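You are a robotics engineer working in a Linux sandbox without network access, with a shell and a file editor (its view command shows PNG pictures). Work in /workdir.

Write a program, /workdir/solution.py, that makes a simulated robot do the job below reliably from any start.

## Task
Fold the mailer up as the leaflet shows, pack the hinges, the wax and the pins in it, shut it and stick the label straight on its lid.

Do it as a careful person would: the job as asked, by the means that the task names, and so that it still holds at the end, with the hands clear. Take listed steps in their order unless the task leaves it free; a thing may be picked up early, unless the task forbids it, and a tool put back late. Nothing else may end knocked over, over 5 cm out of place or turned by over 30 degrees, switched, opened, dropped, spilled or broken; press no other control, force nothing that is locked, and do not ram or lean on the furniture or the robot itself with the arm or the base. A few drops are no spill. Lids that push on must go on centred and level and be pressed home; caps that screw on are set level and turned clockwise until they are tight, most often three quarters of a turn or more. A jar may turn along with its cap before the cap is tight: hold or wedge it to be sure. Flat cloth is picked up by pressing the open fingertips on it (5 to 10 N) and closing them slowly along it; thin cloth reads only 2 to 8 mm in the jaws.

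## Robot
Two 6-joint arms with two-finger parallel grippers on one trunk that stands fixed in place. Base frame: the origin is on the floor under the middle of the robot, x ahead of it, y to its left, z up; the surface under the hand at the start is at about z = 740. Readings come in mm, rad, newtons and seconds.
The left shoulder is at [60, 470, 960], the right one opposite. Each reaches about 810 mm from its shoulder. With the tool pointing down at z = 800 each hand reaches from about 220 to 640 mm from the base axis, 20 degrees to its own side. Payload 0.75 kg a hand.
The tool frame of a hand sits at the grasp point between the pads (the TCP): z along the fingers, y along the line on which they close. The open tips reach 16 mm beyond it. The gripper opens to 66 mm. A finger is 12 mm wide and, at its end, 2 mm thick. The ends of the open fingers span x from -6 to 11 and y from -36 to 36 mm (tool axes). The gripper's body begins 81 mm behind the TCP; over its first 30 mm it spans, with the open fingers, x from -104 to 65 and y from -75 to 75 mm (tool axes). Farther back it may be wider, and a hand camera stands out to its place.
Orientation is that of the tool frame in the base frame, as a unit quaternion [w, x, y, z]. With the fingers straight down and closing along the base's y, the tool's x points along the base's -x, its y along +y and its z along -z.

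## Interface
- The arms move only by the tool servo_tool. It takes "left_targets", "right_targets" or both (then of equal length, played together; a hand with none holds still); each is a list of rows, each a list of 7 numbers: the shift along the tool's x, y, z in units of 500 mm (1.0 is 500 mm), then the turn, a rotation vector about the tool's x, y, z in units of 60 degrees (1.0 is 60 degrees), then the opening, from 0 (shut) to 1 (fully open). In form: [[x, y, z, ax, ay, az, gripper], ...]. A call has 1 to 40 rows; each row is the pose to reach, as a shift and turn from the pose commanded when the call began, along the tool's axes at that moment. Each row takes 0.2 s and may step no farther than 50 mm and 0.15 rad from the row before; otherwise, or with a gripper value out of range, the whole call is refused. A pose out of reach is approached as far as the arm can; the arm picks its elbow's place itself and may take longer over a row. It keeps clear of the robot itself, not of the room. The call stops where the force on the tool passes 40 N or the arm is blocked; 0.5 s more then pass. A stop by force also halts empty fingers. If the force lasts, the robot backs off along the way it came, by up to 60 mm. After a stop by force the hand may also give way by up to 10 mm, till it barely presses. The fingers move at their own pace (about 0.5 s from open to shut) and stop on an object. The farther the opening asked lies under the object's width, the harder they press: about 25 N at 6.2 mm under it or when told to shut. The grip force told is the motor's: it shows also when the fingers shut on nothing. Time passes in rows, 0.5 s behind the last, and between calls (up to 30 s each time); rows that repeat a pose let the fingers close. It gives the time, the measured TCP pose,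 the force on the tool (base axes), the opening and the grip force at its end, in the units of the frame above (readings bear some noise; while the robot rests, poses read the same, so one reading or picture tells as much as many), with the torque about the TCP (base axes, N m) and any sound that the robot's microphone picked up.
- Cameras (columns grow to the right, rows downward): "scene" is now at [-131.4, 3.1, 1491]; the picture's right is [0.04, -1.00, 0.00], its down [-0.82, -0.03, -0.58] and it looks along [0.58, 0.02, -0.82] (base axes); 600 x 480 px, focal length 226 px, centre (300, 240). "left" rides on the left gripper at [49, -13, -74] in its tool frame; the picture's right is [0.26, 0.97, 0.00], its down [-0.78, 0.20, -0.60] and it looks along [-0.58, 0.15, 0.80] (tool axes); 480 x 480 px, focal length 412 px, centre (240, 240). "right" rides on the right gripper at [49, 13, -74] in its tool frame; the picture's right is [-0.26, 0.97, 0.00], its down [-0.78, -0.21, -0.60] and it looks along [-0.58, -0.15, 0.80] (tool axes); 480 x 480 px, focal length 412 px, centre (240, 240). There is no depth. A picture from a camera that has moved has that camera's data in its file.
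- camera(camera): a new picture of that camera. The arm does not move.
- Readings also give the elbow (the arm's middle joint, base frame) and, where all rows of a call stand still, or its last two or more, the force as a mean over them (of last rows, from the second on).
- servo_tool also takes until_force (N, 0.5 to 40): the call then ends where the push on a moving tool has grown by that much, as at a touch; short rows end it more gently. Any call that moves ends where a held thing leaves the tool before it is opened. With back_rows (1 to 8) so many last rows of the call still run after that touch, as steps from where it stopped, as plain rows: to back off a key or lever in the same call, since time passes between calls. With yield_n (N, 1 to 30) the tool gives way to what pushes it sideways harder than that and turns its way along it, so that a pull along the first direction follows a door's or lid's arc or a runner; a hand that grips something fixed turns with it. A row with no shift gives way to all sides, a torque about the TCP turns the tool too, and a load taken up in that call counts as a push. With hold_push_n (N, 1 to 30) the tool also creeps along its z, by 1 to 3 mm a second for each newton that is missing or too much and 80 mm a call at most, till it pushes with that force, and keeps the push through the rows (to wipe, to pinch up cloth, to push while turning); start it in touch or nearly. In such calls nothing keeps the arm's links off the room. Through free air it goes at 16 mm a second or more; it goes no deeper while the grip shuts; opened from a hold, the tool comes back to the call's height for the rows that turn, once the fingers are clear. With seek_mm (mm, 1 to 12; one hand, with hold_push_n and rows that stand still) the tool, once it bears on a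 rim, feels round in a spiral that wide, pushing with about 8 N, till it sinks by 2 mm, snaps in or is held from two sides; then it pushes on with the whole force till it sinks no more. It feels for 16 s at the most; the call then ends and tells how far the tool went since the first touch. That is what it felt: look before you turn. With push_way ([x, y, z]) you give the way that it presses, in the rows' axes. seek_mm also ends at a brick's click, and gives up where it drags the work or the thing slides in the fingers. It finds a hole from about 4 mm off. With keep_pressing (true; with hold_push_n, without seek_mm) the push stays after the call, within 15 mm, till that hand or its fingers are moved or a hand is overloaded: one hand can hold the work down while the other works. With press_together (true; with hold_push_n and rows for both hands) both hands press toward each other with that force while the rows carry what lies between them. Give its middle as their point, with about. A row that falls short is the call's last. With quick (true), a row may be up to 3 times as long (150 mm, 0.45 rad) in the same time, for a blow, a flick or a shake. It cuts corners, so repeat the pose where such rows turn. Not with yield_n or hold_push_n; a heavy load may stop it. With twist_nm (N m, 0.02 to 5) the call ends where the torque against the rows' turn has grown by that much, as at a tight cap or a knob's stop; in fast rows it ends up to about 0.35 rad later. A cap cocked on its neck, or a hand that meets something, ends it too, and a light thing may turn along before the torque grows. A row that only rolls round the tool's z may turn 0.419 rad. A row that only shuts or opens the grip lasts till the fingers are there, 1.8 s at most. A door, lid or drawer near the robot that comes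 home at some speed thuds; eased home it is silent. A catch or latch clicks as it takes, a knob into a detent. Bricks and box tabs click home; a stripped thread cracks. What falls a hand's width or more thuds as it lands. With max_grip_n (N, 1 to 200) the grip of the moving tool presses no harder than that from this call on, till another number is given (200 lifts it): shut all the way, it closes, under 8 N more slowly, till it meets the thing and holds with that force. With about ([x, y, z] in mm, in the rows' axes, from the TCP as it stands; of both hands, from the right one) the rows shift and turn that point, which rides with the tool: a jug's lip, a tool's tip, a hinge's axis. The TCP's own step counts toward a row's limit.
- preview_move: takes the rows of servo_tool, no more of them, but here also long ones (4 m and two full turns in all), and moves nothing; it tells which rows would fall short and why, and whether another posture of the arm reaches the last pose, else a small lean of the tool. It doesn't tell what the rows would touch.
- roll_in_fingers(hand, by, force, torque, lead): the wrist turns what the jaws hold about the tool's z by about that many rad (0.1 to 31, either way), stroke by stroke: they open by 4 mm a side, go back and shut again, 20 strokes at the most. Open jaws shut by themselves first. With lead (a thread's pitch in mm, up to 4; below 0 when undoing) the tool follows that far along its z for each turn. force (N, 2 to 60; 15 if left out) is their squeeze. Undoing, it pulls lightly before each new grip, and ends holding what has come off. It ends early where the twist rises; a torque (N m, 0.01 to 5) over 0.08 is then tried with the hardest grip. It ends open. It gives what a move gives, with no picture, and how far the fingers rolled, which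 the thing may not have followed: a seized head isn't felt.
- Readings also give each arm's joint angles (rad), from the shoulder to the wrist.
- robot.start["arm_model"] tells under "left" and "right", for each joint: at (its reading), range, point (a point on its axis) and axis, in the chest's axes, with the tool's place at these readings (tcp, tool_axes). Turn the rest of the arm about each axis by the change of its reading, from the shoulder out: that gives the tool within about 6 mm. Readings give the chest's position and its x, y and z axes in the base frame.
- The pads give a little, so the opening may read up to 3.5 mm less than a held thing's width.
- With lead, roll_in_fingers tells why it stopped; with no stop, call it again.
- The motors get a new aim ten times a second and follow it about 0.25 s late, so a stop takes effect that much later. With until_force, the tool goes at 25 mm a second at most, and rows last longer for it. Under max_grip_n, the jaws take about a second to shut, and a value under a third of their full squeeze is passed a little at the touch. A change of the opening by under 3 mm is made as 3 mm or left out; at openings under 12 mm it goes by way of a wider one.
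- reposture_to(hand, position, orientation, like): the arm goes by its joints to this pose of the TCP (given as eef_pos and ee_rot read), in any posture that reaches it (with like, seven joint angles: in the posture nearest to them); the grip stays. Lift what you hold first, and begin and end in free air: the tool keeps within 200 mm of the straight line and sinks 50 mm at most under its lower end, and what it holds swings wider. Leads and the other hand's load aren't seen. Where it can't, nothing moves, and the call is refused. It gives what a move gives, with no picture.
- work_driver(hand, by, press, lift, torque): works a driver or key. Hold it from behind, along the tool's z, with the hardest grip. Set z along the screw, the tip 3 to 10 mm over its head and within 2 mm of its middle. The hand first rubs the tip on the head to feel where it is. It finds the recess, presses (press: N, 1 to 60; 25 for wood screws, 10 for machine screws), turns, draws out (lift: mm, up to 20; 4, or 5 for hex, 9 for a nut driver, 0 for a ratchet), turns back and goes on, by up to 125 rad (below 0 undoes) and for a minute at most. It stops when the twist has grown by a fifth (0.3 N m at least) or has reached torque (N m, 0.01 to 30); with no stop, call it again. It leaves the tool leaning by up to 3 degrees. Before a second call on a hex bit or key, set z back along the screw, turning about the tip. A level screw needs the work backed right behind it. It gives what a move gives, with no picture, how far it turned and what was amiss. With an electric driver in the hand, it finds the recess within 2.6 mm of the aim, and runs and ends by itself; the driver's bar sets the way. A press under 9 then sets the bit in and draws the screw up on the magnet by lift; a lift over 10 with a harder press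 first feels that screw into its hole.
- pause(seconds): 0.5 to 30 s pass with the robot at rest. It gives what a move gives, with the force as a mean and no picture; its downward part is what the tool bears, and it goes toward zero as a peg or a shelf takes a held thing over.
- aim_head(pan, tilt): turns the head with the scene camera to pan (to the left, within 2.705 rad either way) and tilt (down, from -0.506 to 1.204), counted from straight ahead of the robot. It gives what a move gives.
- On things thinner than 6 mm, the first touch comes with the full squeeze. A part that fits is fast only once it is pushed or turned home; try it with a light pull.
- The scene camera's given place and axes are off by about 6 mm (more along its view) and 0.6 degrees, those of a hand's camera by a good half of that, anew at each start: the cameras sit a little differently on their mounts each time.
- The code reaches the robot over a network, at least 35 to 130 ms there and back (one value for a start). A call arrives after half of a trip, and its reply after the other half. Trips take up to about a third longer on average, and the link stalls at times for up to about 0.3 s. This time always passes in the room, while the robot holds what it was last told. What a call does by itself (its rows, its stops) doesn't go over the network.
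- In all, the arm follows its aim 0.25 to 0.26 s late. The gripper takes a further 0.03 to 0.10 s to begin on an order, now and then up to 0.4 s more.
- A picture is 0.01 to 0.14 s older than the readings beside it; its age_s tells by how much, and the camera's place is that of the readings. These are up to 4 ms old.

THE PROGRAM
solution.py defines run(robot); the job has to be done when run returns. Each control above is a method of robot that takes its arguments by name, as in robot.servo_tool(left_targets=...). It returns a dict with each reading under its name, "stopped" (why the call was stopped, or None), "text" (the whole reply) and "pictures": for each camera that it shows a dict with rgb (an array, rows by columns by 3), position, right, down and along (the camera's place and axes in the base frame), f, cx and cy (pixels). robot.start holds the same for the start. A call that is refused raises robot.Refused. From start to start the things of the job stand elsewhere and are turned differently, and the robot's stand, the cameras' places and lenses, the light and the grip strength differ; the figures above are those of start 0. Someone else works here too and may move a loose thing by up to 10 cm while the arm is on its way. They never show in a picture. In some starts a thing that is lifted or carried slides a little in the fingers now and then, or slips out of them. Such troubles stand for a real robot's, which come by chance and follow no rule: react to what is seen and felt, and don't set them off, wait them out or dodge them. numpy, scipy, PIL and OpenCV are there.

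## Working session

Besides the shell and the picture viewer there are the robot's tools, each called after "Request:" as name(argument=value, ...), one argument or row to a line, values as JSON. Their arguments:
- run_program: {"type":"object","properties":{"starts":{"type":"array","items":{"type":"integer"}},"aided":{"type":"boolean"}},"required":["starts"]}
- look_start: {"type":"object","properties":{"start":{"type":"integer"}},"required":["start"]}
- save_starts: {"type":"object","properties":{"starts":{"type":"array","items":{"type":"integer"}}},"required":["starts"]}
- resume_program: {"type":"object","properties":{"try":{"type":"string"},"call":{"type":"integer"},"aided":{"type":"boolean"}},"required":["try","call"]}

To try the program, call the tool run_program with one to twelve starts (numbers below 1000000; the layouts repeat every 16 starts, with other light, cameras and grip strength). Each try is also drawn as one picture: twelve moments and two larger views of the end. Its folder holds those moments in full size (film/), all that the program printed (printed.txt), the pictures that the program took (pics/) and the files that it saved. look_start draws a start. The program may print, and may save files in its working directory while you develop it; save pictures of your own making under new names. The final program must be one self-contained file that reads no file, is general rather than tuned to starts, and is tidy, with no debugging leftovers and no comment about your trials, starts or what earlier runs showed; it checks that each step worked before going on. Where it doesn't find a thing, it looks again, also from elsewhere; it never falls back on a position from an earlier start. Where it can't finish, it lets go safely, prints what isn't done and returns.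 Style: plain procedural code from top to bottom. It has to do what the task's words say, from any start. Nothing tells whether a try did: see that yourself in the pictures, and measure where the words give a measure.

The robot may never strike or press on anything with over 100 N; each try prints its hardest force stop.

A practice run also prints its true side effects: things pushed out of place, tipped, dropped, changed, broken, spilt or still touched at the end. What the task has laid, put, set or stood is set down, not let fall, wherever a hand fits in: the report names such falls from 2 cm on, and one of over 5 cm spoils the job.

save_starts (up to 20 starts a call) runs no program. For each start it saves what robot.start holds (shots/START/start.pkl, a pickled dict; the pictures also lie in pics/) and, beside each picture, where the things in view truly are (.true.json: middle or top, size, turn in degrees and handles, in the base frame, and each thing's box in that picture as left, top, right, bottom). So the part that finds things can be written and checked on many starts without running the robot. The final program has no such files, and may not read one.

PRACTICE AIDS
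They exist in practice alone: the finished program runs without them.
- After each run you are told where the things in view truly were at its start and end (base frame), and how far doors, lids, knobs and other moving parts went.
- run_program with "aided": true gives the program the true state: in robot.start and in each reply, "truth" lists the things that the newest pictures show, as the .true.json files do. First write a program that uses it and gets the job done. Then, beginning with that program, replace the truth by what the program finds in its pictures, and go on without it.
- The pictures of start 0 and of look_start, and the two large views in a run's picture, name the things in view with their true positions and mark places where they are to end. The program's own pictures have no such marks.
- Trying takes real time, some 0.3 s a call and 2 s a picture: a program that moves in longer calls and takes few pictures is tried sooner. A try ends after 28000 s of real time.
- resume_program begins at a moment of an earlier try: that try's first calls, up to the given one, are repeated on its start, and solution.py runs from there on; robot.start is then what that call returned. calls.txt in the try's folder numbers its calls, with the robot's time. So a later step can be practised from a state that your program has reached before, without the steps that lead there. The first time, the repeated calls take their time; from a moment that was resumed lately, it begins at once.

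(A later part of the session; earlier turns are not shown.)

```bash
cd /workdir; cat dev/p4_*.py dev/p7_*.py dev/p99_run.py
```

```text
PRIOR = {h: np.r_[np.radians([1, 0.7, 0.7, 3, 2, 4]), 5, 5, 3, np.radians([0.5] * 3), 2.5, 2.5, 4, np.radians([0.35] * 3)] for h in HANDS}
PRIOR['scene'] = np.r_[7, 7, 7, np.radians([0.6] * 3)]


def camera_pose(view, cal):
    if view['name'] == 'scene':
        return view['given'][0] + cal[:3], expm(cal[3:]) @ view['given'][1]
    p, R = true_fk(view['name'], view['joints'], cal)
    offset, axes = S['mount'][view['name']]
    return p + R @ (offset + cal[12:15]), R @ expm(cal[15:]) @ axes


def look(name):
    pic = S['robot'].camera(camera=name)['pictures'][name]
    rgb = cv2.GaussianBlur(np.asarray(pic['rgb'], np.float32), (0, 0), 0.7) + 4
    return prepared(dict(name=name, rgb=rgb, f=pic['f'], centre=np.array([pic['cx'], pic['cy']]) - 0.5,
                         given=(np.array(pic['position']), pic_axes(pic)), joints=joints(name) if name in HANDS else None))


def prepared(view):
    """Adds the camera's real pose, and each pixel's lightness, redness, blueness and brownness, on a scale from the table's green to the card's brown."""
    name = view['name']
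    view['eye'], view['axes'] = camera_pose(view, S['cal'][name])
    view['light'], tint = view['rgb'].mean(2), np.log(view['rgb'][..., ::2] / view['rgb'][..., 1:2])
    light = from_above(view, view['light'])
    near = (np.abs(MAP_X - 480) < 200) & (np.abs(MAP_Y - 130) < 560) & (light > 70)
    above, view['level'] = from_above(view, tint)[near], np.median(light[near]) if near.any() else 130
    green = above[(above[:, 0] < -0.06) & (above[:, 1] < 0.12)]
    if len(green) > 150:
        S['green'][name] = np.median(green, 0)
    warmth = (above - S['green'][name]) @ [1, -1]
    if (warmth > 0.27).sum() > 1200 and len(S['warmth'][name]) < 7:
        S['warmth'][name].append(np.median(warmth[warmth > 0.27]))
    view['red'], view['blue'] = np.moveaxis(tint - S['green'][name], -1, 0) * 0.53 / np.median(S['warmth'][name] or [0.53])
    view['brown'] = 2 * view['red'] - view['blue']
    return view


def project(view, points):
    x = (points - view['eye']) @ view['axes']
    return x[..., :2] / np.maximum(x[..., 2:], 10) * view['f'] + view['centre']


def sample(image, pixels, outside=np.nan):
    return map_coordinates(image, [pixels[..., 1], pixels[..., 0]], order=1, cval=outside)


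def seen_from(view, box):
    """The same view with its camera given in the mailer's own frame."""
    M = rot_z(box['yaw'])
    return dict(view, eye=M.T @ (view['eye'] - [box['x'], box['y'], 0]), axes=M.T @ view['axes'])


def card_mask(view, box):
    mask = np.zeros(view['red'].shape, np.uint8)
    for panel, shape in SHAPES.items():
        R, p = placed(panel, box)
        for w in (-1.5, 0, 1.5):
            corners = project(view, np.c_[shape, np.full(len(shape), w)] @ R.T + p)
            cv2.fillPoly(mask, [np.round(np.clip(corners, -3000, 3000) * 16).astype(np.int32)], 1, shift=4)
    return mask


def silhouette(view, box):
    """Rim points that should stand out against the table: their numbers, the face that each is on, and the way out in the picture."""
    P, T, N = rims(box)
    x = project(view, P)
    t = project(view, P + T) - x
    n = t[:, ::-1] * [-1, 1] / (np.linalg.norm(t, axis=1, keepdims=True) + 1e-9)
    index, n = np.tile(np.arange(len(P)), 2), np.vstack([n, -n])
    face = 1.5 * np.sign(((project(view, P + N) - x)[index] * n).sum(1))[:, None]
    x = project(view, P[index] + face * N[index])
    mask = card_mask(view, box).astype(np.float32)
    free = sum(sample(mask, x + d * n, 1) for d in (2, 4)) < 0.1
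    return index[free], face[free], n[free]


def find_edges(view, x, n, reach):
    """Along each way out, the place within reach where the brown card ends; and whether there is one, and light enough to tell."""
    steps = np.arange(-reach - 4, reach + 4.1, 0.5)
    line = x[:, None] + n[:, None] * steps[:, None]
    brown, light = sample(view['brown'], line), sample(view['light'], line)
    inside, outside, lit = brown[:, :-16], brown[:, 16:], np.minimum(light[:, :-16], light[:, 16:]) > 50
    likely = (inside - outside > 0.33) & (inside > 0.55) & (inside < 1.65) & (outside < 0.62) & lit
    drop = np.where(likely, brown[:, 6:-10] - brown[:, 10:-6], 0)
    return x + n * steps[8 + drop.argmax(1)][:, None], drop.max(1) > 0.12, lit.any(1)


def fit_view(view, box, reaches, loose=()):
    """Moves the camera round the mailer, and turns the loose panels, till the outline lies on the picture's edges."""
    near, shape = seen_from(view, box), at_origin(box)
    for reach in reaches:
        index, face, n = silhouette(near, shape)
        P, _, N = rims(shape)
        target, found, lit = find_edges(near, project(near, P[index] + face * N[index]), n, reach)
        if found.sum() < 30:
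            return None

        def changed(a):
            return (dict(near, eye=near['eye'] + a[:3], axes=expm(a[3:6] / 300) @ near['axes']),
                    dict(shape, **{panel: shape[panel] + da for panel, da in zip(loose, a[6:])}))

        def misses(a):
            moved, bent = changed(a)
            points, _, normals = rims(bent) if loose else (P, None, N)
            return np.r_[((project(moved, points[index] + face * normals[index]) - target) * n).sum(1)[found], a[:6] * 0.02, a[6:] * 0.2]

        fit = least_squares(misses, np.zeros(6 + len(loose)), loss='cauchy', f_scale=max(reach / 5, 0.7), max_nfev=12)
        near, shape = changed(fit.x)
    good = (np.abs(fit.fun[:found.sum()]) < 1.5).sum()
    spread = np.linalg.inv(fit.jac.T @ fit.jac + 1e-6 * np.eye(len(fit.x)))
    return dict(name=view['name'], joints=view['joints'], given=view['given'], eye=near['eye'], axes=near['axes'], good=good, share=good / lit.sum(),
                weight=np.linalg.cholesky(np.linalg.inv(spread[:6, :6])).T / 5, angles={k: (shape[k], spread[6 + i, 6 + i] ** 0.5) for i, k in enumerate(loose)})


def disagreement(fit, cal, pose):
    eye, axes = camera_pose(fit, cal)
    M = rot_z(pose[2])
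    return fit['weight'] @ np.r_[M.T @ (eye - [pose[0], pose[1], 0]) - fit['eye'], logm(M.T @ axes @ fit['axes'].T) * 300]


def adjust(learn):
    """Finds the mailer's place from the views of it; with learn, also the errors of arms and cameras from all views so far."""
    places, names = S['places'] if learn else S['places'][-1:], list(PRIOR) if learn else []
    cuts = np.cumsum([len(PRIOR[name]) for name in names], dtype=int)

    def unpack(x):
        *errors, poses = np.split(x, cuts)
        return dict(S['cal'], **{name: e * PRIOR[name] for name, e in zip(names, errors)}), poses.reshape(-1, 3) / [1, 1, 100], errors

    def misses(x):
        cal, poses, errors = unpack(x)
        return np.concatenate([disagreement(fit, cal[fit['name']], pose) for place, pose in zip(places, poses) for fit in place['fits']] + errors)

    start = np.concatenate([S['cal'][name] / PRIOR[name] for name in names] + [place['pose'] * [1, 1, 100] for place in places])
    result = least_squares(misses, start, loss='soft_l1', max_nfev=15)
    S['cal'], poses, _ = unpack(result.x)
    for place, pose in zip(places, poses):
        place['pose'] = pose
    S['box'].update(x=poses[-1][0], y=poses[-1][1], yaw=poses[-1][2])
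    return np.sqrt(np.mean(result.fun ** 2))


def new_place():
    S['places'] = [place for place in S['places'] if place['fits']] + [dict(pose=np.array([S['box'][k] for k in ('x', 'y', 'yaw')]), fits=[])]


CELL = 4.0
MAP_X, MAP_Y = np.meshgrid(np.arange(0, 1000, CELL), np.arange(-640, 840, CELL), indexing='ij')


def cells(points):
    """Column and row in the map of the table for points of the room."""
    return (np.asarray(points)[..., 1::-1] - [MAP_Y[0, 0], MAP_X[0, 0]]) / CELL


def from_above(view, image, height=0.0):
    pixels = project(view, np.dstack([MAP_X, MAP_Y, np.full(MAP_X.shape, TABLE + height)])).astype(np.float32)
    return cv2.remap(image, pixels[..., 0], pixels[..., 1], cv2.INTER_LINEAR)


def table_and_card(view):
    """Maps of where the bare table and where brown card are seen."""
    red, blue, light = (from_above(view, image) for image in (view['red'], view['blue'], view['light']))
    return (np.abs(red) < 0.1) & (np.abs(blue) < 0.12) & (light > 50), (red > 0.18) & (red < 0.55) & (blue < -0.04) & (blue > -0.4) & (light > 50)


def disk(radius):
    return cv2.getStructuringElement(cv2.MORPH_ELLIPSE, (2 * radius + 1, 2 * radius + 1))


def footprint(points):
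    """The map of the cells that lie within the outline of some points."""
    return cv2.fillConvexPoly(np.zeros(MAP_X.shape, np.uint8), cv2.convexHull(np.round(cells(points)).astype(np.int32)), 1)


def map_things(view):
    """Maps the table top, and how high the things round the mailer stand: small boxes, the dark label feeder, tall things."""
    table, card = table_and_card(view)
    _, blobs, stats, _ = cv2.connectedComponentsWithStats(cv2.morphologyEx(table.astype(np.uint8), cv2.MORPH_OPEN, disk(3)))
    green = np.isin(blobs, 1 + np.flatnonzero(stats[1:, 4] * CELL ** 2 > 60000))
    S['table'] = footprint(np.c_[MAP_X[green], MAP_Y[green]])
    small = sum((footprint(item_corners(*item)) for item in S['items'].values() if not in_mailer(item)), 0 * S['table'])
    known = (cv2.dilate(shadow(view, S['box']), disk(3)) > 0) | (cv2.dilate(small, disk(7)) > 0) | (card & (MAP_X < 720))
    things = ~table & ~known & (cv2.erode(S['table'], disk(4)) > 0) & (np.abs(MAP_Y) < 720)
    count, blobs, stats, _ = cv2.connectedComponentsWithStats(cv2.morphologyEx(things.astype(np.uint8), cv2.MORPH_OPEN, disk(2)))
    light, heights = from_above(view, view['light']), np.zeros(count, np.float32)
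    for k in range(1, count):
        area, dark = stats[k, 4] * CELL ** 2, np.mean(light[blobs == k] < 0.8 * np.median(light[table]))
        heights[k] = 0 if area < 900 else 76 if area > 12000 and dark > 0.4 else 300 if MAP_X[blobs == k].max() > 760 else 26
    S['heights'] = cv2.dilate(np.maximum(heights[blobs], 26 * small.astype(np.float32)), disk(2))
    S['bulk'] = np.maximum(S['heights'], cv2.dilate(S['heights'] * (S['heights'] > 40), disk(5)))
    S['free'] = cv2.morphologyEx(table.astype(np.uint8), cv2.MORPH_CLOSE, disk(2)) * (S['heights'] == 0)


def shadow(view, box):
    """The map of the table that the mailer hides from the camera."""
    mask, eye = np.zeros(MAP_X.shape, np.uint8), view['eye']
    for panel, shape in SHAPES.items():
        R, p = placed(panel, box)
        rays = np.c_[shape, np.zeros(len(shape))] @ R.T + p - eye
        cv2.fillPoly(mask, [np.round(cells(eye + rays * (TABLE - eye[2]) / np.minimum(rays[:, 2:], -30)) * 16).astype(np.int32)], 1, shift=4)
    return mask


def spot_mailer(view, turns, within=130):
    """The place and turn, among those given, at which the mailer's outline covers most card and least table."""
    table, card = table_and_card(view)
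    picture, best = card.astype(np.float32) - table, (-np.inf,)
    for yaw in turns:
        box = dict(S['box'], yaw=yaw)
        stamp = shadow(view, box).astype(np.float32)
        stamp = 2 * stamp - cv2.dilate(stamp, np.ones((9, 9)))
        x, y, w, h = cv2.boundingRect((stamp != 0).astype(np.uint8))
        scores = cv2.matchTemplate(picture, stamp[y:y + h, x:x + w], cv2.TM_CCORR)
        row, column = (np.indices(scores.shape) - [[[y]], [[x]]]) * CELL
        k = np.unravel_index(np.where(np.hypot(row, column) < within, scores, -np.inf).argmax(), scores.shape)
        best = max(best, (scores[k] / np.abs(stamp).sum(), box['x'] + row[k], box['y'] + column[k], yaw))
    return best


ITEMS = {'wax': (85, 36, 20), 'hinges': (88, 44, 26), 'pins': (60, 40, 24)}


def item_corners(place, size):
    """The corners of a small box that stands at (x, y, yaw, height of its foot)."""
    return np.array([(a, b, c) for c in (1, 0) for a in (-0.5, 0.5) for b in (-0.5, 0.5)]) * size @ rot_z(place[2]).T + [place[0], place[1], TABLE + place[3]]


def in_box_frame(points):
    M, origin = placed('floor')
    return (points - origin) @ M


def in_mailer(item):
    return S['box']['outer+'] > 60 and (np.abs(in_box_frame(item_corners(*item).mean(0))[:2]) < [92, 54]).all()


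def item_tint(view, name):
    """Above 0 where a pixel has the colour of the orange, the blue or the green box; card in the shade comes near to orange."""
    red, blue, shade = view['red'], view['blue'], np.maximum(np.log(view['level'] / view['light']), 0)
    return {'wax': red - blue - 0.8 - 0.55 * shade, 'hinges': blue - red - 0.55, 'pins': 3 * np.minimum(-red, -blue) - 0.25}[name] * (view['light'] > 28)


def item_mask(view, name, reach=22):
    """What lies within the largest group of patches of a small box's colour; its white band and print split the colour up."""
    colour = cv2.morphologyEx((item_tint(view, name) > 0).astype(np.uint8), cv2.MORPH_OPEN, disk(2))
    groups = cv2.connectedComponents(cv2.dilate(colour, disk(reach)))[1] * colour
    if not groups.any():
        return colour
    pixels = np.argwhere(groups == np.bincount(groups[groups > 0]).argmax())[:, ::-1]
    return cv2.fillConvexPoly(0 * colour, cv2.convexHull(pixels.astype(np.int32)), 1)


def item_in(view, name):
    """A small box as a picture from above shows it, lying flat or on its side, and how many pixels its outline misses by."""
    pixels = np.argwhere(item_mask(view, name))[:, ::-1]
    if len(pixels) < 1000:
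        return None, np.inf
    ways, (length, width, height) = rot_z(np.arange(0, 6.28, 0.15))[:, :2, 0], ITEMS[name]
    extent, ray = (pixels @ ways.T).max(0) + 0.5, view['axes'] @ [*(pixels.mean(0) - view['centre']) / view['f'], 1]
    x, y, _ = view['eye'] + ray * (TABLE + height - view['eye'][2]) / ray[2]
    foot = 3.0 * in_mailer(((x, y, 0, 0), ITEMS[name]))
    fits = [(least_squares(lambda a: (project(view, item_corners((*a, foot), size)) @ ways.T).max(0) - extent, [x, y, yaw], x_scale=[1, 1, 0.03], loss='soft_l1'), size)
            for size in ((length, width, height), (length, height, width)) for yaw in (0, 1, 2)]
    fit, size = min(fits, key=lambda option: option[0].cost * (1 if option[1][2] == height else 2))
    return (np.r_[fit.x, foot], size), np.abs(fit.fun).mean()


def item_spots(view, name):
    """The places on the table where the scene camera shows most of a small box's colour."""
    score = cv2.GaussianBlur(from_above(view, np.clip(item_tint(view, name) + 0.05, 0, 0.3) * (view['light'] > 28), 15), (0, 0), 5)
    score, spots = score * S['table'] * (S['heights'] < 40) * (MAP_X < 740) * (MAP_Y > -120), []
    for _ in range(2):
        spots.append(np.array([MAP_X.flat[score.argmax()], MAP_Y.flat[score.argmax()]]))
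        score = score * (np.hypot(MAP_X - spots[-1][0], MAP_Y - spots[-1][1]) > 120)
    return spots
def viewpoints(h, targets, distances, lowest):
    """Reachable poses of a hand, clear of everything, from which its camera looks at one of the targets; with their joint angles."""
    draw, (offset, axes) = S['dice'].uniform, S['mount'][h]
    R = np.array([lean(draw(-180, 180), draw(48, 90), draw(-180, 180)) for _ in range(2500)])
    along = R @ axes[:, 2]
    p = np.array(targets)[S['dice'].integers(len(targets), size=len(R))] - along * draw(*distances, (len(R), 1)) - R @ offset
    body = p[:, None] + np.vstack([BODY, TIP]) @ R.swapaxes(1, 2)
    clear = cKDTree(rims(S['box'])[0]).query(body)[0].min(1) > 70
    good = clear & (along[:, 2] < -np.sin(np.radians(lowest))) & (strain(h, p[:, None], R[:, None]) < 0.75) & (body[..., 2].min(1) > TABLE + 95) & (p[:, 1] * SIDE[h] > -170)
    return p[good], R[good], ik(h, p[good], R[good])


def look_from(h, p, R):
    travel(h, at(p, R, np.zeros(3), 1))
    return look(h)


def look_down(h, target, distance):
    """A picture of a point from as nearly straight above as the hand can get."""
    offset, axes = S['mount'][h]
    ways = [(frame(lean(azimuth, elevation, 0)[:, 2], rot_z(np.radians(spin))[:, 0]) @ axes.T, (90 - elevation) / 40)
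            for spin in range(0, 360, 20) for azimuth, elevation in [(0, 90)] + [(a, e) for e in (78, 66, 54) for a in range(0, 360, 45)]]
    R = np.array([R for R, _ in ways])
    p = target - distance * R @ axes[:, 2] - R @ offset
    near = cKDTree(rims(S['box'])[0]).query(p[:, None] + np.vstack([BODY, TIP + [0, 35, 0], TIP - [0, 35, 0]]) @ R.swapaxes(1, 2))[0].min(1) < 40
    strains = strain(h, p[:, None], R[:, None]) + 9 * near
    k = np.argmin(np.where(strains < 0.95, np.maximum(strains, 0.5) + [price for _, price in ways] + 0.05 * np.abs(ik(h, p, R) - S['aim'][h]).max(1), 99 + strains))
    return look_from(h, p[k], R[k]) if strains[k] < 0.95 else look(h)


def find_in_scene(turns, within):
    """With both hands out of the way, finds the mailer roughly in the scene camera's picture and maps what stands round it."""
    for h in HANDS:
        park(h)
    view, box = look('scene'), S['box']
    _, box['x'], box['y'], box['yaw'] = spot_mailer(view, box['yaw'] + np.radians(np.arange(-turns, turns + 1, 4)), within)
    new_place()
    add_fit(fit_view(view, box, (4, 3, 2)), 30, 0.3)
    map_things(view)
    return view


def add_fit(fit, count, share):
    """Corrects the mailer's place by a fitted view, if enough of the outline was found in it."""
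    if fit is None or fit['good'] < count or fit['share'] < share:
        return False
    S['places'][-1]['fits'].append(fit)
    adjust(False)
    return True


def blank_views(h):
    return viewpoints(h, [spot('floor', u, v) for u in (-60, 0, 60) for v in (-20, 50, 120)], (230, 300), 48)


def calibrate(h, count=14):
    """Looks at the flat blank from many postures, and learns from that where the hand and its camera really are."""
    for _ in range(3):
        find_in_scene(180, 400)
        cal, (p, R, q) = dict(S['cal']), blank_views(h)
        if len(p) < count:
            break
        weighted, chosen, known = q * [2, 2, 2, 1.2, 1.5, 0.6], [int(np.argmin(R[:, 2] @ S['mount'][h][1][:, 2]))], 0
        while len(chosen) < count:
            chosen.append(int(np.linalg.norm(weighted[:, None] - weighted[chosen], axis=-1).min(1).argmax()))
        k = chosen[0]
        while chosen:
            k = min(chosen, key=lambda i: np.abs(q[i] - q[k]).max())
            chosen.remove(k)
            view = look_from(h, p[k], R[k])
            box = S['box'] if known > 2 else dict(S['box'], **dict(zip(('x', 'y', 'yaw'), spot_mailer(view, S['box']['yaw'] + np.radians(np.arange(-12, 13, 3)))[1:])))
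            fit = fit_view(view, box, (25, 15, 8, 4, 3, 3))
            if fit and fit['good'] > 55 and fit['share'] > 0.55:
                S['places'][-1]['fits'].append(fit)
                known += 1
                if known in (1, 2, 4, 7):
                    adjust(True)
        misfit, place = adjust(True), S['places'][-1]
        before = here()[0]
        find_in_scene(180, 400)
        if known > count / 2 and misfit < 1 and np.linalg.norm((here()[0] - before)[:2]) < 10 and abs(wrap(here()[0, 2] - before[2])) < 0.05:
            S['trained'].append(h)
            return
        place['fits'], S['cal'] = [], cal
    raise Failed('the %s hand cannot get a good look at the mailer' % h)


def locate(h=None):
    """Finds the mailer's place and the angles of its panels by a hand's camera from two sides; where that fails, it searches more widely."""
    box = S['box']
    for search in range(4):
        if search:
            find_in_scene(40 if search < 2 else 180, 250)
        choices = {hand: viewpoints(hand, [spot('floor', 0, 15)], (290, 400), 52) for hand in S['trained']}
        if h is None or search or len(choices[h][0]) < 40:
            h = max(choices, key=lambda hand: len(choices[hand][0]))
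        park(other(h))
        p, R, q = choices[h]
        cost, views = np.abs(q - S['aim'][h]).max(1), []
        for _ in range(min(2, len(p))):
            views.append(look_from(h, p[cost.argmin()], R[cost.argmin()]))
            cost -= np.linalg.norm((p + R @ S['mount'][h][0] - views[-1]['eye'])[:, :2], axis=1) / 60
        if views and measure(views):
            return
    raise Failed('the mailer cannot be seen well enough')


def measure(views):
    box = S['box']
    _, box['x'], box['y'], box['yaw'] = max(spot_mailer(view, box['yaw'] + np.radians(np.arange(-24, 25, 3))) for view in views)
    sync()
    new_place()
    return sum([add_fit(fit_view(view, box, (14, 8, 4, 3, 3)), 40, 0.35) for view in views]) > 0


def run(robot):
    begin(robot)
    S['box'] = dict({panel: 0.0 for panel in PANELS}, x=420.0, y=100.0, yaw=0.0)
    try:
        calibrate('left')
        clear_table()
        if len(blank_views('right')[0]) < 100:
            locate()
            bring([middle_job()], [[pinch_ways('tuck')], back_job()])
        calibrate('right')
        find_label()
        locate()
        work('the back wall does not stand', lambda: under(70, 'back'), fold_back)
        work('the back wall leans out', lambda: under(81, 'back'), fold_back, 1, needed=False)
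        work('the front wall does not stand', lambda: under(70, 'front'), fold_front)
        work('the front wall leans out', lambda: under(84, 'front'), fold_front, 2, needed=False)
        lift_flaps('inner-', 'inner+')
        work('an ear does not stay in', lambda: under(65, 'back ear-', 'front ear-', 'back ear+', 'front ear+'), fold_ear, 10)
        work('a side wall does not lock', unrolled, roll_side, 7)
        for name in SLOTS:
            pack(name)
        locate()
        work('a wing of the lid does not stay in', lambda: under(79, 'wing-', 'wing+'), fold_wing, 6)
        work('the tuck flap does not stay bent', lambda: under(48, 'tuck'), fold_tuck)
        work('the lid does not stay shut', lambda: under(78, 'lid'), tuck_in)
        press_lid()
        locate()
        stick_label()
        print('Done: the mailer is folded, packed, shut and labelled.')
    except (Failed, Bumped, robot.Refused) as reason:
        print('Not done, from this step on:', reason)
    back_out()
```

```bash
cd /workdir; cat dev/p9_pack.py dev/p91_label.py dev/t1.py dev/mk.sh
```

```text
SLOTS = {'wax': 0, 'hinges': -45, 'pins': 46}


def item_searches(name):
    """Where to look for a small box: where it was last, where the scene camera shows its colour, in the mailer, then all over."""
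    if name in S['items']:
        yield S['items'][name][0][:2]
    for h in HANDS:
        park(h)
    yield from item_spots(look('scene'), name)
    yield here()[0, :2]
    yield from (np.array([x, y]) for y in (430, 580, 280, 130) for x in (320, 450, 580))


def find_item(name):
    """Finds a small box by the left hand's camera from straight above it."""
    park('right')
    for target in item_searches(name):
        for _ in range(3):
            item, miss = item_in(look_down('left', np.r_[target, TABLE + 20], 260), name)
            if item is None:
                break
            if miss < 3.2 + 3 * in_mailer(item) and np.linalg.norm(item[0][:2] - target) < 45:
                S['items'][name] = item
                return item
            target = item[0][:2]
    raise Failed('the %s cannot be found' % name)


def grasp_at(place, size, R):
    """The fingertips round a small box, with the tool turned by R in the box's own frame."""
    return at([*place[:2], TABLE + place[3] + size[2] - 12], rot_z(place[2]) @ R, grip=(size[1] + 18) / 66)


def ease(*points):
    return max(strain('left', np.array([p, p + 70 * UP]), np.array([R, R]), heights=False) for p, R, *_ in points)


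def low_over(size):
    """A rule for travel that carries a small box no higher than the things on the way ask for."""
    heights, points = S['heights'].copy(), rims(S['box'])[0]
    column, row = np.round(cells(points)).astype(int).T
    np.maximum.at(heights, (row, column), points[:, 2] - TABLE)
    heights = cv2.dilate(np.maximum(heights, 26), disk(10))
    parts = np.vstack([BODY, [(x, y, 30 + size[2] - 26) for x in (-40, 0, 40) for y in (-20, 20)]])
    return lambda p, R: (TABLE + 16 + height_at(p + parts @ R.T, heights) - (p + parts @ R.T)[:, 2]).max()


def shift_item(name, item, grasp, target):
    """Takes a small box from one way point to another. Where it has been moved or is lost on the way, the hand just rises."""
    h, size = 'left', item[1]
    travel(h, shifted(grasp, 45 * UP))
    settle(h)
    view, top = look(h), item_corners(*item)[:4]
    inside = project(view, np.vstack([top.mean(0), 0.6 * top.mean(0) + 0.4 * top]))
    if np.nanmean(sample(item_mask(view, name, 50).astype(np.float32), inside)) < 0.7:
        return
    move(h, grasp, step=10)
    settle(h)
    if abs(jaws(h, 0, 12) - size[1]) < 6:
        target = with_grip(target, 0)
        travel(h, shifted(target, 62 * UP), lift=low_over(size))
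        for height in (28, 0):
            settle(h)
            if S['reply'][h + '_gripper_width'] > size[1] - 8:
                move(h, shifted(target, height * UP), step=7)
        S['items'][name] = np.r_[where(h)[:2], item[0][2] + np.arctan2(*(target[1] @ grasp[1].T)[1::-1, 0]), 0], size
    jaws(h, size[1] + 5)
    move(h, at(where(h) + 75 * UP, aimed(h)[1]), step=10)


def draw_nearer(item):
    """Presses the fingertips on a small box that cannot be taken where it lies, and drags it toward the middle of the hand's reach."""
    top = item_corners(*item)[:4].mean(0)
    x, y, _ = shoulder('left') - top
    R = lean(np.degrees(np.arctan2(y, x)), np.interp(np.hypot(x, y), (400, 620), (85, 52)), 0)
    drag({'left': [at(top + k * np.sign(np.hypot(x, y) - 400) * unit([x, y, 0]), R, np.array([-2.0, 0, 16]), 0) for k in range(0, 91, 15)]})
    lift_off('left')


def set_aside(name, item):
    """Sets a small box down on a free spot at the left, if there is one."""
    for h in HANDS:
        park(h)
    map_things(look('scene'))
    reach, (place, size) = np.hypot(MAP_X - 60, MAP_Y - 470), item
    free = (cv2.erode(S['free'] * S['table'], disk(15)) > 0) & (reach > 270) & (reach < 520) & (MAP_Y > 480)
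    if free.any():
        k = np.where(free, np.minimum(MAP_Y, 640) - 0.4 * np.abs(MAP_X - 400), -np.inf).argmax()
        turns = [(rot_z(half) @ turn([0, 1, 0], pitch) @ DOWN, abs(pitch) / 100) for half in (0, np.pi) for pitch in (0, -15, 15, -30, 30)]
        R, _ = min(turns, key=lambda option: max(ease(grasp_at(place, size, option[0])), 0.5) + option[1])
        targets = [(grasp_at((MAP_X.flat[k], MAP_Y.flat[k], yaw, 0), size, R), abs(np.sin(yaw)) / 2) for yaw in np.radians(range(0, 360, 15))]
        target, _ = min(targets, key=lambda option: max(ease(option[0]), 0.6) + option[1] + 9 * (ease(option[0]) > 0.95))
        if ease(grasp_at(place, size, R), target) < 1:
            shift_item(name, item, grasp_at(place, size, R), target)
        elif not in_mailer(item):
            draw_nearer(item)


def clear_table():
    """Sets the small boxes that lie near the blank farther left, so that it has room to turn."""
    for name in ITEMS:
        find_item(name)
    for name in sorted(ITEMS, key=lambda name: -S['items'][name][0][1]):
        for _ in range(3):
            if S['items'][name][0][1] < 470:
                set_aside(name, S['items'][name])
                find_item(name)


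def slot_ways(name, size):
    """A small box in the jaws, set down across the mailer's floor."""
    return [[at([SLOTS[name], 2, size[2] - 10], lean(-90, elevation, roll), grip=0)] for elevation, roll in ((90, 0), (80, 0), (70, 0), (70, 180))]


def pack_job():
    return [[sum(ways, []) for ways in zip(*[slot_ways(name, ITEMS[name]) for name in SLOTS])], 'left']


def packed(name):
    corners = in_box_frame(item_corners(*S['items'][name]))
    return abs(corners[:, 0].mean() - SLOTS[name]) < 10 and np.abs(corners[:, 1]).max() < 55


def pack(name):
    """Puts a small box into its slot, and looks whether it lies there."""
    for tries in range(6):
        place, size = item = find_item(name)
        if packed(name):
            return
        if tries:
            locate('left')
        bring([pack_job()], [wing_job('-'), wing_job('+'), tuck_job(), shut_job(), label_job()])
        pairs = [(grasp_at(place, size, rot_z(half) @ way[0][1]), room(way)[0]) for way in slot_ways(name, size) for half in (-np.pi / 2, np.pi / 2)]
        try:
            grasp, target = min(pairs, key=lambda pair: ease(*pair))
            park('right')
            shift_item(name, item, grasp, target) if ease(grasp) < 1 else set_aside(name, item)
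        except (Bumped, S['robot'].Refused):
            back_out()
    raise Failed('the %s could not be packed' % name)


LABEL = np.array([(-45, -35, 0), (45, -35, 0), (45, 35, 0), (-45, 35, 0)], float)
LABEL_SPOT = np.array([20, 1.75, 56.5])


def snap(view, image, corners, spread, reaches):
    """Shifts and turns the corners of a convex thing till its outline lies where the image falls off. Also gives the share of the outline found."""
    middle, x = corners.mean(0), np.zeros(6)

    def moved(x):
        return middle + (corners - middle) @ expm(x[3:] * np.radians(spread[3:])).T + x[:3] * spread[:3]

    for reach in reaches:
        ends = cv2.convexHull(project(view, moved(x)).astype(np.float32), returnPoints=False).ravel()
        a, b, t = np.repeat(ends, 16), np.repeat(np.roll(ends, -1), 16), np.tile(np.linspace(0.08, 0.92, 16), len(ends))[:, None]

        def outline(x):
            pixels = project(view, moved(x))
            return pixels[a] + t * (pixels[b] - pixels[a]), pixels[b] - pixels[a]

        points, along = outline(x)
        n, steps = along[:, ::-1] * [1, -1] / np.linalg.norm(along, axis=1, keepdims=True), np.arange(-reach - 1.5, reach + 1.6, 0.5)
        line = sample(image, points[:, None] + n[:, None] * steps[:, None])
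        drop = np.nan_to_num(line[:, :-6] - line[:, 6:])
        target, found = points + n * steps[3 + drop.argmax(1)][:, None], drop.max(1) > 0.15
        fit = least_squares(lambda x: np.r_[((outline(x)[0] - target) * n).sum(1)[found], x], x, loss='cauchy', f_scale=max(reach / 5, 0.7), max_nfev=20)
        x = fit.x
    return moved(x), (np.abs(fit.fun[:-6]) < 1.5).sum() / len(a)


def whiteness(view, radius=9):
    """How light the darkest colour is, with print closed over."""
    return cv2.morphologyEx(np.log(view['rgb'].min(2)), cv2.MORPH_CLOSE, disk(radius))


def peel_way(azimuth, roll, corner, first, last):
    """The jaws take a free corner of the label and turn it back over the feeder's edge, since it only peels at a wide angle."""
    stages = [(a, a, 7 + a / 50) for a in np.linspace(first, last, 7)] + [(last, 116, 15), (last, 116, 24), (70, 105, 60), (55, 95, 100)]
    way = [at([corner, -11 - radius * np.cos(np.radians(a)), 72 + radius * np.sin(np.radians(a))], lean(azimuth, 0, roll, -tilt), grip=0) for tilt, a, radius in stages]
    return [backed(way[0], 35)] + way


def lay_way(azimuth, roll, corner):
    """The label in the jaws slopes down to its far edge, and lies flat once the fingertips are near the lid."""
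    return [at(LABEL_SPOT + [corner, -18, lift], lean(azimuth, 0, roll, -22), grip=0) for lift in (52, 8)]


def label_grips():
    """The ways in which the right hand can peel the label off the feeder, with their prices."""
    grips, bulk, S['bulk'] = {}, S['bulk'], 0 * S['bulk']
    for azimuth in range(-150, -29, 15):
        for roll in ROLLS:
            for corner in (-35, 35):
                for first, last in ((28, 110), (42, 110), (28, 97), (42, 97)):
                    way, grip = peel_way(azimuth, roll, corner, first, last), (azimuth, roll, corner)
                    worst = strain_at('right', way, S['label'][None])[0]
                    if worst < 0.95 and (azimuth + 90) * corner > -1200:
                        grips[grip] = min(grips.get(grip, (9,)), (max(worst, 0.5) + (110 - last) / 25 + first / 200 + abs(azimuth + 90) / 300, first, last))
    S['bulk'] = bulk
    best = min(grips.values(), default=(0,))[0]
    return {grip: price for grip, price in grips.items() if price[0] < best + 0.45}


def rub_ways():
    """The shut fingertips on the label: first on its middle, then at its corners."""
    poses = [(azimuth, elevation, roll) for azimuth in (90, 110, 70, 130, 50) for elevation in (62, 74) for roll in ROLLS]
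    return [sum(hold_ways([(*LABEL_SPOT[:2] + place, azimuth, elevation, [roll]) for place in [(0, 12), *LABEL[:, :2]]], 0, 56), []) for azimuth, elevation, roll in poses]


def lid_holds():
    return hold_ways([(-62, -15, azimuth, elevation, ROLLS) for azimuth in (-90, -115, -140) for elevation in (58, 70)], 0, 56)


def label_job():
    return [[lay_way(*grip) for grip in S['label_grips']], rub_ways(), 'right']


def white_patch(view, height, near, within):
    """The place and the turn (give or take a half turn) of the label-sized white patch that lies at a height near a point."""
    white = from_above(view, whiteness(view, 1 if view['name'] == 'scene' else 9), height)
    white = np.where(np.hypot(MAP_X - near[0], MAP_Y - near[1]) < within, white, 0)
    count, blobs, stats, middles = cv2.connectedComponentsWithStats(cv2.morphologyEx((white > white.max() - 0.25).astype(np.uint8), cv2.MORPH_OPEN, disk(1)))
    for k in sorted(range(1, count), key=lambda k: abs(stats[k, 4] * CELL ** 2 - 6300)):
        (x, y), (a, b), angle = cv2.minAreaRect(np.c_[MAP_X[blobs == k], MAP_Y[blobs == k]].astype(np.float32))
        if 65 < max(a, b) < 115 and 45 < min(a, b) < 90:
            return np.array([x, y, np.radians(angle + 90 * (a < b))])


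def find_label():
    """Where the label lies on its feeder; the dark feeder tells which edge is the free one."""
    for h in HANDS:
        park(h)
    rough = white_patch(look('scene'), 75, (420, -260), 230)
    for target in ([] if rough is None else [rough[:2]] * 2) + [(x, y) for y in (-230, -330) for x in (420, 320, 520)]:
        view = look_down('right', np.r_[target, TABLE + 75], 230)
        place = white_patch(view, 75, target, 130)
        if place is not None:
            sides = [np.nanmean(sample(view['light'], project(view, np.array([(u, v, 75) for u in (-30, 0, 30)]) @ rot_z(place[2]).T + [*place[:2], TABLE]))) for v in (-50, 50)]
            corners = LABEL @ rot_z(place[2] + np.pi * (sides[0] < sides[1])).T + [*place[:2], TABLE + 75]
            corners, share = snap(view, whiteness(view), corners, np.array([20, 20, 3, 0.5, 0.5, 15]), (14, 7, 3))
            along = corners[1] + corners[2] - corners[0] - corners[3]
            if share > 0.5:
                S['label'] = np.r_[corners.mean(0)[:2], np.arctan2(along[1], along[0])]
                S['label_grips'] = label_grips()
                return
    raise Failed('the label cannot be found on its feeder')


def peel_label(grip):
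    h, (_, first, last) = 'right', S['label_grips'][grip]
    points = room(peel_way(*grip, first, last), dict(zip(('x', 'y', 'yaw'), S['label'])))
    travel(h, with_grip(points[0], first * 0.7))
    settle(h)
    move(h, with_grip(points[1], first * 0.7), step=6)
    settle(h)
    jaws(h, 0)
    move(h, *points[2:], step=5)


def refit(view):
    """Corrects the mailer's place from one close view."""
    new_place()
    add_fit(fit_view(view, S['box'], (8, 4, 3)), 30, 0.3)


def label_on_lid(lift=0.0):
    M, origin = placed('floor')
    return origin + (LABEL + LABEL_SPOT + lift * UP) @ M.T


def label_error(corners):
    """How far a flat label's middle is from its spot on the lid, and by what angle it is askew."""
    M, origin = placed('floor')
    along = M.T @ (corners[1] + corners[2] - corners[0] - corners[3])
    return (corners.mean(0) - origin - M @ LABEL_SPOT) * [1, 1, 0], np.degrees(np.arctan2(along[1], along[0]))


def lay_label(grip):
    """The right hand lays the label on the lid and steers it straight under the left hand's camera; the left fingertips then tack it."""
    h, g, (azimuth, roll, corner) = 'right', 'left', grip
    above, down = room(lay_way(*grip))
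    travel(h, shifted(above, 30 * UP), above)
    settle(h)
    look_down(g, room([at(LABEL_SPOT + [0, 20, 5], DOWN, np.zeros(3))])[0][0], 240)
    held = (LABEL - [corner, -18, 0]) @ lean(azimuth, 0, roll) + TIP
    for k in range(9):
        view, (p, R) = look(g), true_fk(h, joints(h))
        refit(view)
        corners, share = snap(view, whiteness(view), p + held @ R.T, np.array([6, 6, 3, 8, 8, 10]), (30, 16, 8, 4, 3))
        if share < 0.4:
            return False
        held, tip = (corners - p) @ R, where(h)
        flat = tip + (corners - tip) @ expm(np.cross(unit(np.cross(corners[1] - corners[0], corners[3] - corners[0])), UP)).T
        off, skew = label_error(flat)
        if k > 1 and np.linalg.norm(off) < 4 and abs(skew) < 0.7:
            break
        straight, middle, (p, R) = turn(UP, -skew), flat.mean(0), aimed(h)
        goal = middle - off + straight @ (tip - middle)
        goal[2] = (down[0] + down[1] @ TIP)[2]
        move(h, *[at(goal + lift * UP, straight @ R) for lift in ((30, 0) if k == 0 else (0,))], step=4)
        settle(h)
        if k == 0:
            held = (label_on_lid(4) - aimed(h)[0]) @ aimed(h)[1]
    press_on(g, room(min(rub_ways(), key=lambda way: strain_at(g, way, here())[0]))[0], 10)
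    jaws(h, 8)
    p, R = aimed(h)
    move(h, at(p - 45 * R[:, 2], R, np.zeros(3)), step=5)
    lift_off(g)
    park(h)
    return True


def press_label():
    """Presses the label on with the fingertips, spot by spot from the middle outward; strokes would drag the light box along."""
    h, way, holder = choose([rub_ways(), lid_holds()])
    (M, origin), (_, R, _, _, tip) = placed('floor'), room(way)[0]

    def over(u, v, lift=0, force=0):
        return at(origin + M @ (LABEL_SPOT + [u, v, lift]), R, tip, 0, -force * UP)

    press_on(other(h), room(holder)[0])
    travel(h, over(0, 0, 10))
    settle(h)
    for u in sorted(np.linspace(-39, 39, 9), key=abs):
        move(h, over(u, -31, 9), step=15)
        settle(h)
        dabs = [over(u, v, lift, force) for v in np.linspace(-33, 29, 9) for lift, force in ((8, 0), (0, 4), (0, 7), (0, 7), (8, 0))]
        move(h, *dabs[:-1], step=12)
        move(h, over(u, 31, 10))
    lift_off(h)
    lift_off(other(h))
    park(other(h))


def label_seen():
    """How far the label on the lid is off its spot and askew, or None if it isn't there."""
    view = look_down('left', label_on_lid().mean(0), 260)
    refit(view)
    corners, share = snap(view, whiteness(view), label_on_lid(-1), np.array([15, 15, 1.5, 1, 1, 10]), (30, 16, 8, 4, 3))
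    return label_error(corners) if share > 0.5 else None


def stick_label():
    for _ in range(4):
        try:
            find_label()
            bring([label_job()])
            grip = min(S['label_grips'], key=lambda grip: S['label_grips'][grip][0] + max(strain_at('right', lay_way(*grip), here())[0], 0.5) ** 3)
            peel_label(grip)
            lay_label(grip)
        except (Bumped, S['robot'].Refused):
            back_out()
        park('right')
        if label_seen() is not None:
            press_label()
            return
    raise Failed('the label could not be laid on the lid')
D['spare'] = 2
_pack = pack
def pack(name):
    try: _pack(name)
    except Failed: pass
cd /workdir/dev; cat p[0-9]*_*.py dbg.py ${1:-t1.py} > ../solution.py
```

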